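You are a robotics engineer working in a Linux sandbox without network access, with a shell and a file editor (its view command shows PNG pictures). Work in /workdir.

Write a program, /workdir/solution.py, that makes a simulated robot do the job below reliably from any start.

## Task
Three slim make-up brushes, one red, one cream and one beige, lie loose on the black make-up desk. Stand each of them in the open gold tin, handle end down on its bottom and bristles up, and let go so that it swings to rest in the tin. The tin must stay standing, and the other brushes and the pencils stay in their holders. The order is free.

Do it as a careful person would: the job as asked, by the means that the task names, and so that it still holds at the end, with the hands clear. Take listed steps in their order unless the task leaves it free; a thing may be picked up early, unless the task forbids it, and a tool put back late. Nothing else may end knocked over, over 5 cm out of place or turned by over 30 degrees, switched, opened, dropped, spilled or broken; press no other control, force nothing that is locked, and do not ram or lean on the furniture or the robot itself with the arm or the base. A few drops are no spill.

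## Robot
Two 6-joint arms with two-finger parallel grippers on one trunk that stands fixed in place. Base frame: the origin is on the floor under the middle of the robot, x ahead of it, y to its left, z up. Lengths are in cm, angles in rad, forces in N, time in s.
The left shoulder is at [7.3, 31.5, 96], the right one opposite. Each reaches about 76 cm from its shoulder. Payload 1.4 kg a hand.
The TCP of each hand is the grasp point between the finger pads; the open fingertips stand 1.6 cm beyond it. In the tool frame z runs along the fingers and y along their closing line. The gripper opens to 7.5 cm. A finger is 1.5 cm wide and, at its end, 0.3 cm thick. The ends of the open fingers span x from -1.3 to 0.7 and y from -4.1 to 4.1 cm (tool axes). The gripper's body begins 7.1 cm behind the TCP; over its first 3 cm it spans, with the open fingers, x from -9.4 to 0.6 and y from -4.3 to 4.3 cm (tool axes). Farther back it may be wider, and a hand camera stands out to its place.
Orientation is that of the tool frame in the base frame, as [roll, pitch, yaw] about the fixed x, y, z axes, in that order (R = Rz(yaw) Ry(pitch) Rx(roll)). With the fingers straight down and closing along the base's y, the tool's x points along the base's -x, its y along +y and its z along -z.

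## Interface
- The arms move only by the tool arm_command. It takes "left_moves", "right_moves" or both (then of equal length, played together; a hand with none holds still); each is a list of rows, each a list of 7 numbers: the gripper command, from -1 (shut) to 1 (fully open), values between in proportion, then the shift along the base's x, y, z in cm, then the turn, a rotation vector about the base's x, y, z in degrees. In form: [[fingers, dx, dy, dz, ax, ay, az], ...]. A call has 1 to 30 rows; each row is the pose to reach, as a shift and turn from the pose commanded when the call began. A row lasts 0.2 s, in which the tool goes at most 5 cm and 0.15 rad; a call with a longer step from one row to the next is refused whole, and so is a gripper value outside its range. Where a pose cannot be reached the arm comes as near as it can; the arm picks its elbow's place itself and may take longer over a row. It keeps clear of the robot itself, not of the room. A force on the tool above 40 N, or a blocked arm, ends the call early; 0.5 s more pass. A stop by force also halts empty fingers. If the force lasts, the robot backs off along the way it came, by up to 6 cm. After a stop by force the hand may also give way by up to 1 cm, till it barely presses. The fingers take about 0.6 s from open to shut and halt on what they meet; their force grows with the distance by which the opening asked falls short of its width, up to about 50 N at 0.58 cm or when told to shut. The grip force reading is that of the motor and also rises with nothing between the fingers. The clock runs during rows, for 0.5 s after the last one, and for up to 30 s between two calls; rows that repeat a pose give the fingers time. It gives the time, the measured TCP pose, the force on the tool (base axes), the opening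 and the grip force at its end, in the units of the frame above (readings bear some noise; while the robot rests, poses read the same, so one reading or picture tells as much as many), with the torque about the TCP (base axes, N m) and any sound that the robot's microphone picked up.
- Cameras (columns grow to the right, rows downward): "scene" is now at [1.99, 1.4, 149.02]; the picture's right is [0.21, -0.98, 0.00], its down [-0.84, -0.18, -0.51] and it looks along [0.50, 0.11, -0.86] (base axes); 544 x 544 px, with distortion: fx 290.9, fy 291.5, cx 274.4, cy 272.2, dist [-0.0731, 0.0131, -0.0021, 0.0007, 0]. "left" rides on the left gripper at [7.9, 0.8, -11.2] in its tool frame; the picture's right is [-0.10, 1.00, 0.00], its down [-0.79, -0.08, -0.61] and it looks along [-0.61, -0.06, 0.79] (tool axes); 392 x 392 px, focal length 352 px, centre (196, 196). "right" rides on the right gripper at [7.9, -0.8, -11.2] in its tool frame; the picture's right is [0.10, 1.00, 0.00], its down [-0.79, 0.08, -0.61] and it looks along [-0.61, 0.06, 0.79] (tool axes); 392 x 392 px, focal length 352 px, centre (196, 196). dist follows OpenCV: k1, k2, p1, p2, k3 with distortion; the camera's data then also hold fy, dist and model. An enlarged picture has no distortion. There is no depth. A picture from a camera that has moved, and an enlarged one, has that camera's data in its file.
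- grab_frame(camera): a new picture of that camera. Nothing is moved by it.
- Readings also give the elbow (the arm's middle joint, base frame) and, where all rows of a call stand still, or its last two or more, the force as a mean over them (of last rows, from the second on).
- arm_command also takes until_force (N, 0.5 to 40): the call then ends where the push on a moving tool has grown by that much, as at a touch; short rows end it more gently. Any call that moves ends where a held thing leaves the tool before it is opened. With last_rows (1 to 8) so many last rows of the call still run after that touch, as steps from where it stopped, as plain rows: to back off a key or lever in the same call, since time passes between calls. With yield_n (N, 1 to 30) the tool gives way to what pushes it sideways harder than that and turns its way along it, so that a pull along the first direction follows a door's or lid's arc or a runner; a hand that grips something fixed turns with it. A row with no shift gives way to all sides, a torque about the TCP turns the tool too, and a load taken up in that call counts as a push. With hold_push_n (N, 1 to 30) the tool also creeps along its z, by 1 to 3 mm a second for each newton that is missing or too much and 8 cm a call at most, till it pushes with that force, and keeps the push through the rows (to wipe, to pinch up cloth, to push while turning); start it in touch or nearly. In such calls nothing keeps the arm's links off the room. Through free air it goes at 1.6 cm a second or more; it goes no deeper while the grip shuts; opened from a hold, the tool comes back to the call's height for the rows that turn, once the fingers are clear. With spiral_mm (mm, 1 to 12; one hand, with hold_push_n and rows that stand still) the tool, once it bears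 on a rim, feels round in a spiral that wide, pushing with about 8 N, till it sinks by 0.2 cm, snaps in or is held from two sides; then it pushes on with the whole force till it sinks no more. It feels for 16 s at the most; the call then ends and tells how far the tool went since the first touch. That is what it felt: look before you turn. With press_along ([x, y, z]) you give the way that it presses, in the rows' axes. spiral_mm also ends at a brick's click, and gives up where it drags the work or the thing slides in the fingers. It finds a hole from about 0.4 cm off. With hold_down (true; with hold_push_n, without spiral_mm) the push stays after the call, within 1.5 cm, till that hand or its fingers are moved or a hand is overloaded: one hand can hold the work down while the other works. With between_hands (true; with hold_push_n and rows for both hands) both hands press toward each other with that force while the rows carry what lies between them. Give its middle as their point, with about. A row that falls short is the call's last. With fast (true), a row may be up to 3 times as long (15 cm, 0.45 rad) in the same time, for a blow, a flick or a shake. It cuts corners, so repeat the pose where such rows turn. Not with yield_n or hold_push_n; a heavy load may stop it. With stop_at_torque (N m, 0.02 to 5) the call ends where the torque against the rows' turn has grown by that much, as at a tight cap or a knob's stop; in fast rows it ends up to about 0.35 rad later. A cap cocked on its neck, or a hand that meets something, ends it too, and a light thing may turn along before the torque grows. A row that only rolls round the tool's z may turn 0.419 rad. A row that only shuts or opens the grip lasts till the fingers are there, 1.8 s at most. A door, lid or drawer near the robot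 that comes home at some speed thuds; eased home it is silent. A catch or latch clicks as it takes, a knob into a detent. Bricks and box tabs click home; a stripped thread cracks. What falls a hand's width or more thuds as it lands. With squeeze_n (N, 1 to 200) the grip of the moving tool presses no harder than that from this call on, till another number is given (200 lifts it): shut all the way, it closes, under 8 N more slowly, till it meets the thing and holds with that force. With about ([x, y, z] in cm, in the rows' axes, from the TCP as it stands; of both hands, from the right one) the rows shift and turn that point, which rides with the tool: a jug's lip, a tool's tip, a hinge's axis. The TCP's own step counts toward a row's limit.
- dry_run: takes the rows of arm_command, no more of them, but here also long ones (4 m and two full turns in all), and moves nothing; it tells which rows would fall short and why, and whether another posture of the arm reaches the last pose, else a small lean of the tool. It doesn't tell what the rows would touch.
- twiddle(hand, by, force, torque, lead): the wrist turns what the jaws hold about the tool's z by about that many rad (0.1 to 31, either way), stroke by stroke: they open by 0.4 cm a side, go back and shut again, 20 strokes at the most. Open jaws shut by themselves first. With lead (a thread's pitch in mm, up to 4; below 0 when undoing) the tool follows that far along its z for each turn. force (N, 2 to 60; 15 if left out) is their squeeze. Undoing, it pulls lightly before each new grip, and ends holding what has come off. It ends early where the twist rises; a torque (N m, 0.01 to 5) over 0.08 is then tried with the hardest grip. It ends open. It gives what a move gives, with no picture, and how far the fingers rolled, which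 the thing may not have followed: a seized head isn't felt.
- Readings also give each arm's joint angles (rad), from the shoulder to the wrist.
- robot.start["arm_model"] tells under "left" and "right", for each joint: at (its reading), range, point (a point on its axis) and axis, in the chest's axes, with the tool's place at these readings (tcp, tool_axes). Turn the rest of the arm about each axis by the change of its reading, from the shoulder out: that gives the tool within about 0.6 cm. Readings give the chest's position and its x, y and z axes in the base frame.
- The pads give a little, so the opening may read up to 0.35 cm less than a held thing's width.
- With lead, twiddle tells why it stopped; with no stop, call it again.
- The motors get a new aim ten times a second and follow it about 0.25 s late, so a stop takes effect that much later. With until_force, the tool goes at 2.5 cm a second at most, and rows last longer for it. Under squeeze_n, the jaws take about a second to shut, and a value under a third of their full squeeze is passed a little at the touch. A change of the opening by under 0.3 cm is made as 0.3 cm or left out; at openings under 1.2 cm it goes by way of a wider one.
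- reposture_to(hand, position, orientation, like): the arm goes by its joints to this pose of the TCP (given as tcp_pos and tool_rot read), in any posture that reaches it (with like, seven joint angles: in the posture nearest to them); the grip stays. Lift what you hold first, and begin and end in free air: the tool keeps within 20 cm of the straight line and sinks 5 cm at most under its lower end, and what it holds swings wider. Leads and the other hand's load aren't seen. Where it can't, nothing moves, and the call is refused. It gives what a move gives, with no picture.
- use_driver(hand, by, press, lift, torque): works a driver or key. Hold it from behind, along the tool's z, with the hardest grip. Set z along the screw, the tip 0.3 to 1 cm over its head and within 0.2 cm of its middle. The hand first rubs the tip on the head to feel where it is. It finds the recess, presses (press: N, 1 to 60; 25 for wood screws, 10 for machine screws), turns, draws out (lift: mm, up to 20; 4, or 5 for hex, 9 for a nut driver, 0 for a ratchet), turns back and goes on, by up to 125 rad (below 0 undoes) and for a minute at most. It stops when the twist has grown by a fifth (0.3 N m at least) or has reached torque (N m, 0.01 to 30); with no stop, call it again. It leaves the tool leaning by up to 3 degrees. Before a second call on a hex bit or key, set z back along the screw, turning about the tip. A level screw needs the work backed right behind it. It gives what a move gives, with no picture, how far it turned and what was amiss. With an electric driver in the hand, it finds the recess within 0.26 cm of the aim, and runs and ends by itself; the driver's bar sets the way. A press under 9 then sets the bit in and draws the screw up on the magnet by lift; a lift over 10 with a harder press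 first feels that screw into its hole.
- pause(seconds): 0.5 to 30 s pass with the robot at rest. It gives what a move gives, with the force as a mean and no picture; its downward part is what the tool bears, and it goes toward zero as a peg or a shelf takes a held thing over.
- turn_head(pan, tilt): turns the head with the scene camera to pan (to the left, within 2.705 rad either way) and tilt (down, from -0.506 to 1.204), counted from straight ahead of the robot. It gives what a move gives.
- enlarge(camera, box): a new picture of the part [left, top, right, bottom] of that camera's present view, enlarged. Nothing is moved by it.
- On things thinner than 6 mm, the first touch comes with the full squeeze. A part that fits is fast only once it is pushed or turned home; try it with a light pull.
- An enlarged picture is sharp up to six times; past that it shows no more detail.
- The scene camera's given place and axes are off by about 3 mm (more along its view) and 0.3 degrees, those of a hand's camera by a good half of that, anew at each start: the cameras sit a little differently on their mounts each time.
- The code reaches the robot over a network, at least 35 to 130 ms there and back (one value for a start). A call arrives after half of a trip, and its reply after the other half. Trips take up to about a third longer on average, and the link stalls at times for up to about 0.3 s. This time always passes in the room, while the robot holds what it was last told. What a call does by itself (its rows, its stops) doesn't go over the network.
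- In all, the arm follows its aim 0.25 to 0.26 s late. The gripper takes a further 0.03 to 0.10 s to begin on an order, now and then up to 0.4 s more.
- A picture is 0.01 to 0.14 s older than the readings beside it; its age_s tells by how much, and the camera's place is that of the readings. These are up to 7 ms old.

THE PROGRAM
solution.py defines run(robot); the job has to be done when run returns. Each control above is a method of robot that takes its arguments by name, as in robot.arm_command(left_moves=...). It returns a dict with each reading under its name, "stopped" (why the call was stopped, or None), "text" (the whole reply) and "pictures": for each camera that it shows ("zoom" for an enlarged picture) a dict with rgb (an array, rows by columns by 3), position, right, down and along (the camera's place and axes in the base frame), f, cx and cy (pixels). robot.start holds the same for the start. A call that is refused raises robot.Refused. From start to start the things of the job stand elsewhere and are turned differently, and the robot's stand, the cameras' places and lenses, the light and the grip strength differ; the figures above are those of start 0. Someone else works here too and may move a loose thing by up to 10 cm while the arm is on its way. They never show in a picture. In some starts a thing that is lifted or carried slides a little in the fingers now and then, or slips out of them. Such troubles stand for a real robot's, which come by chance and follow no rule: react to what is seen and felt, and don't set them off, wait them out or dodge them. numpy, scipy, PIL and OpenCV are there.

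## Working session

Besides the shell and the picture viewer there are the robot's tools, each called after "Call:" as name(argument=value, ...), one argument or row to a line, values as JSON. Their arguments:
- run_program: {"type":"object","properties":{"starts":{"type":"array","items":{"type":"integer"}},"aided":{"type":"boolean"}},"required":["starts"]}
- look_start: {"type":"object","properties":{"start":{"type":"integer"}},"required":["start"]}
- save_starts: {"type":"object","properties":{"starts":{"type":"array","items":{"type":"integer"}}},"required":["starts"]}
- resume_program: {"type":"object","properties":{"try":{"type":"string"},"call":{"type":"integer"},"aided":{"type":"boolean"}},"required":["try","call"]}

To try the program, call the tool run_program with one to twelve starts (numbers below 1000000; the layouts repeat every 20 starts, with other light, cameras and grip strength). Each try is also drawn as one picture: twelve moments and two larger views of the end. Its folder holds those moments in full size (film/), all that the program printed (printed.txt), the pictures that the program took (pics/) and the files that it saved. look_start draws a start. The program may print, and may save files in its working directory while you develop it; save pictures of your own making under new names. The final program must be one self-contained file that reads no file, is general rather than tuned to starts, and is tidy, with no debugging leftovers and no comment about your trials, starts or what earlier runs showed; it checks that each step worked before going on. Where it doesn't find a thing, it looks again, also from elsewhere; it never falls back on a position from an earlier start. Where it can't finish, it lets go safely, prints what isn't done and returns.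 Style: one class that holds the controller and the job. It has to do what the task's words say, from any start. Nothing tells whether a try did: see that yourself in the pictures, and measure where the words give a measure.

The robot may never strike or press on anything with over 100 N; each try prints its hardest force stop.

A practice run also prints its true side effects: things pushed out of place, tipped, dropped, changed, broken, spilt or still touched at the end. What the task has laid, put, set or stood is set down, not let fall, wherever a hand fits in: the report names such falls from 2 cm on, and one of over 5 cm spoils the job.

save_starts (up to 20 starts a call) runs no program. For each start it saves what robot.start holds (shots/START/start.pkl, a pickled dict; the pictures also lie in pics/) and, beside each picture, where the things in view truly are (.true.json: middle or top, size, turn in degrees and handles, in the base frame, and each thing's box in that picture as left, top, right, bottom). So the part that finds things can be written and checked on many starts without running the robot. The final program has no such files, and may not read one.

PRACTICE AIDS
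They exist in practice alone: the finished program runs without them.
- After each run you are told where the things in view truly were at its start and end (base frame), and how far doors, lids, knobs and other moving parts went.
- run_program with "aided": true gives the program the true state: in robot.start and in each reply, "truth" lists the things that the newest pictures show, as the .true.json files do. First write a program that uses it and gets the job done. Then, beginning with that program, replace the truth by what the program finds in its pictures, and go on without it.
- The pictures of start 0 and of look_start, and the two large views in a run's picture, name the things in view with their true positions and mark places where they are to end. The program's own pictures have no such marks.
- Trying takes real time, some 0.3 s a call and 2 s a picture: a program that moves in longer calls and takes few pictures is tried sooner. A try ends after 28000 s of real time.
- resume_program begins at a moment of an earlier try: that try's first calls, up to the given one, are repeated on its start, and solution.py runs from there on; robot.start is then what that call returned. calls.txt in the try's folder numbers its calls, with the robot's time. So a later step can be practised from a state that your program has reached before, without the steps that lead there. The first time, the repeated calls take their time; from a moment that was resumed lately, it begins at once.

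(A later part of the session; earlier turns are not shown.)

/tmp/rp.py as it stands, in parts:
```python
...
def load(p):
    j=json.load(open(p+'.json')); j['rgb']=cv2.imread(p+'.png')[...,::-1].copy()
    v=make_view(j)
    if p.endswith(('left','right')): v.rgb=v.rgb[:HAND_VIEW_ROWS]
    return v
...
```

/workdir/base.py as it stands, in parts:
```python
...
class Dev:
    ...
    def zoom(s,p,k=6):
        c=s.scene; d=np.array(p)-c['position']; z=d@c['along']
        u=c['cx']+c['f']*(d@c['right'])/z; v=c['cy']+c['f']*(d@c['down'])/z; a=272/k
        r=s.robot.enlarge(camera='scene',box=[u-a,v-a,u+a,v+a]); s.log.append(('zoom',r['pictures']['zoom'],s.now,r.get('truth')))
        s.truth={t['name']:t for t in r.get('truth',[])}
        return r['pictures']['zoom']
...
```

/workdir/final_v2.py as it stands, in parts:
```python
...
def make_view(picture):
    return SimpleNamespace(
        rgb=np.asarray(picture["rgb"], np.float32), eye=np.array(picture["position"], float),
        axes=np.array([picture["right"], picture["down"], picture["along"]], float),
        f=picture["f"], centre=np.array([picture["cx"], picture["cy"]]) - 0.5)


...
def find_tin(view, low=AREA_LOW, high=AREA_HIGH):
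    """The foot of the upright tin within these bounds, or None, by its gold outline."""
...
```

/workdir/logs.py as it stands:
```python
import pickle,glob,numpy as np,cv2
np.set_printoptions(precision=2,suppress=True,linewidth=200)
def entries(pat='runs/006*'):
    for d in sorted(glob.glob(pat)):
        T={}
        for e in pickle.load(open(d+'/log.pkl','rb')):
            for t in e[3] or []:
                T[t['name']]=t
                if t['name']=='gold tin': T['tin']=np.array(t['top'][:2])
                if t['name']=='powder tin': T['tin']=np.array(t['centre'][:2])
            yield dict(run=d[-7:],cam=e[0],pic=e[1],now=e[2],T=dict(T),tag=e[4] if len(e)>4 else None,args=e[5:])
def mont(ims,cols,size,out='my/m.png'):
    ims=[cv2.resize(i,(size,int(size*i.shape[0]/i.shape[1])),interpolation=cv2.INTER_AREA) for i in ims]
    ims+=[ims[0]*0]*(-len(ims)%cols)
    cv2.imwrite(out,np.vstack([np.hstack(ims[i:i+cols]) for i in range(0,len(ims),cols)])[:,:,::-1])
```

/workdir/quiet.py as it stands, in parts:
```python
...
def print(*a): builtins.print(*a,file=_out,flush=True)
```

View /workdir/my/g1033.png

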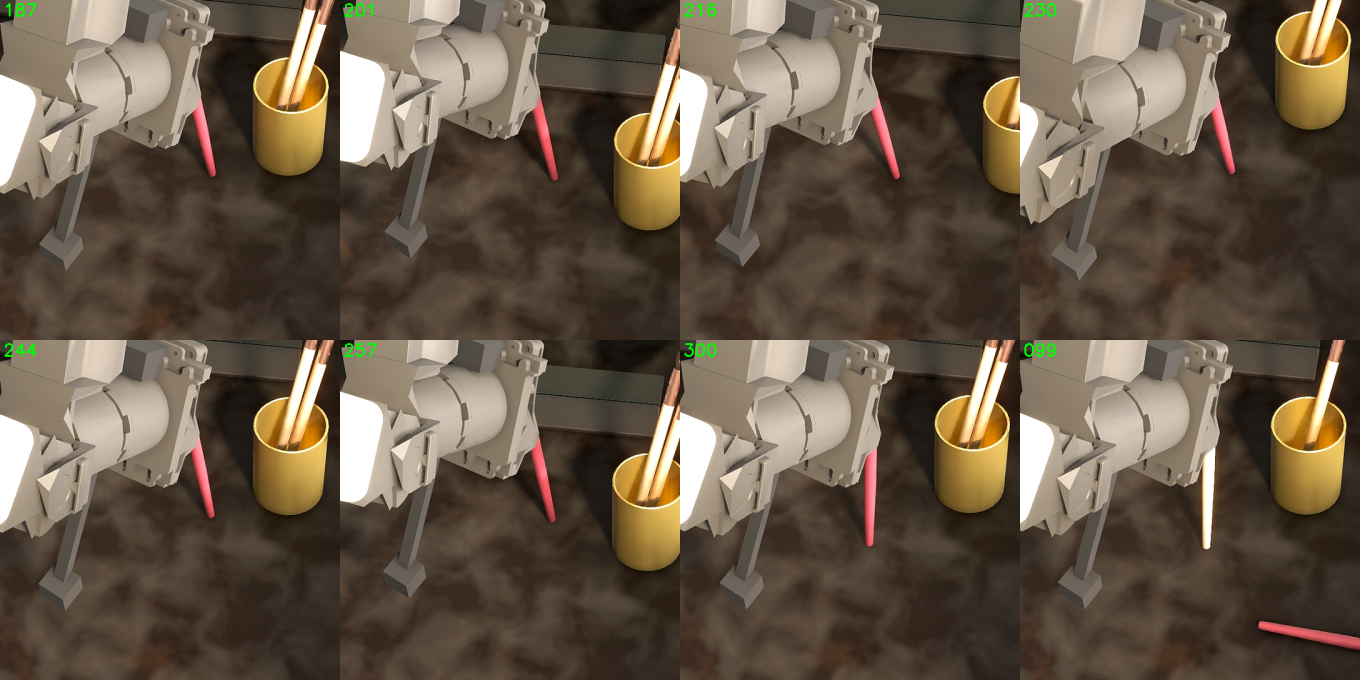

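View /workdir/runs/027_start1032/film.png

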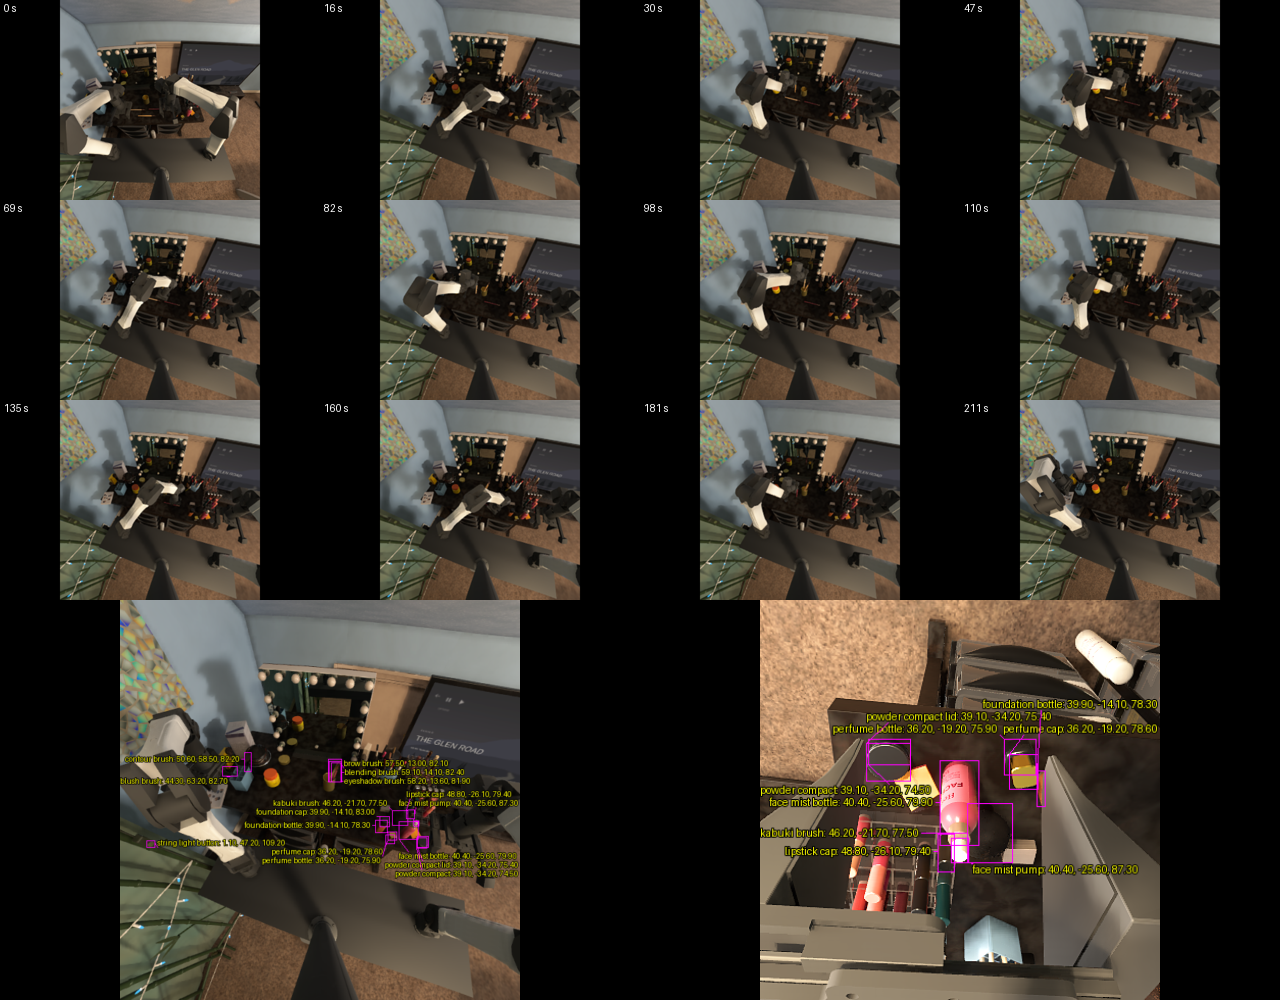

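```bash
cd /workdir && python - <<'E'
import cv2,glob,json,numpy as np
from logs import mont
from final_v2 import *
d='runs/027_start1032/pics/'
fs=sorted(glob.glob(d+'*zoom.png'))
F=json.load(open(fs[0][:-3]+'json'))['f']/2.3
cl=[f for f in fs if 4.2<json.load(open(f[:-3]+'json'))['f']/F<4.8]
def V(f):
    p=json.load(open(f[:-3]+'json')); p['rgb']=cv2.imread(f)[:,:,::-1]; return make_view(p)
t0=find_tin(V(cl[0])); t1=find_tin(V(cl[-1]),t0[:2]-5,t0[:2]+5)
tin=np.array([56.0,15.4,74])+t1-t0
print('tin end',tin)
for n,m in dict(blend=(59.1,14.1,82.4),brow=(57.5,13.0,82.1),eye=(58.2,13.6,81.9)).items(): print(n,norm((m-tin)[:2]))
ims=[cv2.resize(cv2.imread(f)[100:380,170:450,::-1],(600,600),interpolation=cv2.INTER_CUBIC) for f in (cl[-5],cl[-1])]
mont(ims,2,600,'my/e1032.png')
j=sorted(glob.glob('shots/*/pics/*scene.true.json'))[0]
T=json.load(open(j)); T=T if isinstance(T,list) else list(T.values())[0]
for t in T:
    if t['name'] in('blending brush','brow brush','eyeshadow brush','gold tin','powder tin'): print(t)
E
```

```text
tin end [56.88 15.04 74.  ]
blend 2.4108089928486183
brow 2.1321350801485175
eye 1.9534584715319296Traceback (most recent call last):
  File "<stdin>", line 18, in <module>
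TypeError: 'float' object is not iterable
```

View /workdir/my/e1032.png

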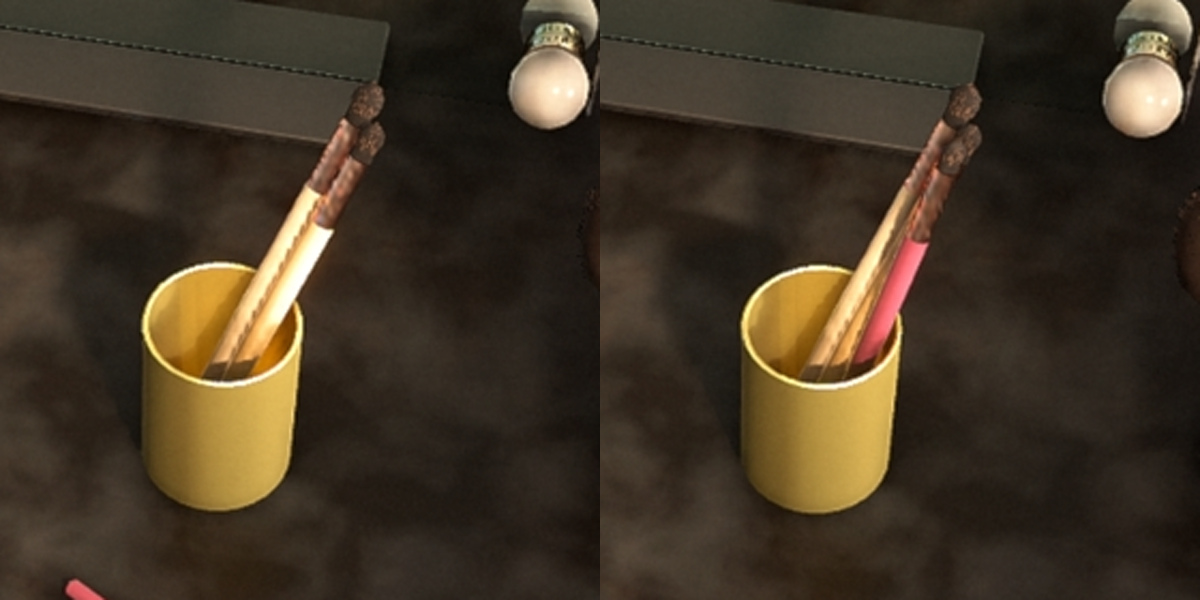

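```bash
cd /workdir && cmp solution.py final_v2.py && python - <<'E'
import ast,re
s=open('solution.py').read(); t=ast.parse(s)
names=[n.name for n in ast.walk(t) if isinstance(n,(ast.FunctionDef,ast.ClassDef))]+[x.id for n in t.body if isinstance(n,ast.Assign) for x in n.targets]+[a.asname or a.name for n in t.body if isinstance(n,(ast.Import,ast.ImportFrom)) for a in n.names]
print('unused:',[n for n in names if len(re.findall(r'\b'+n+r'\b',s))<2], 'classes:',sum(isinstance(n,ast.ClassDef) for n in ast.walk(t)))
E
```

```text
unused: ['run', '__init__'] classes: 1
```

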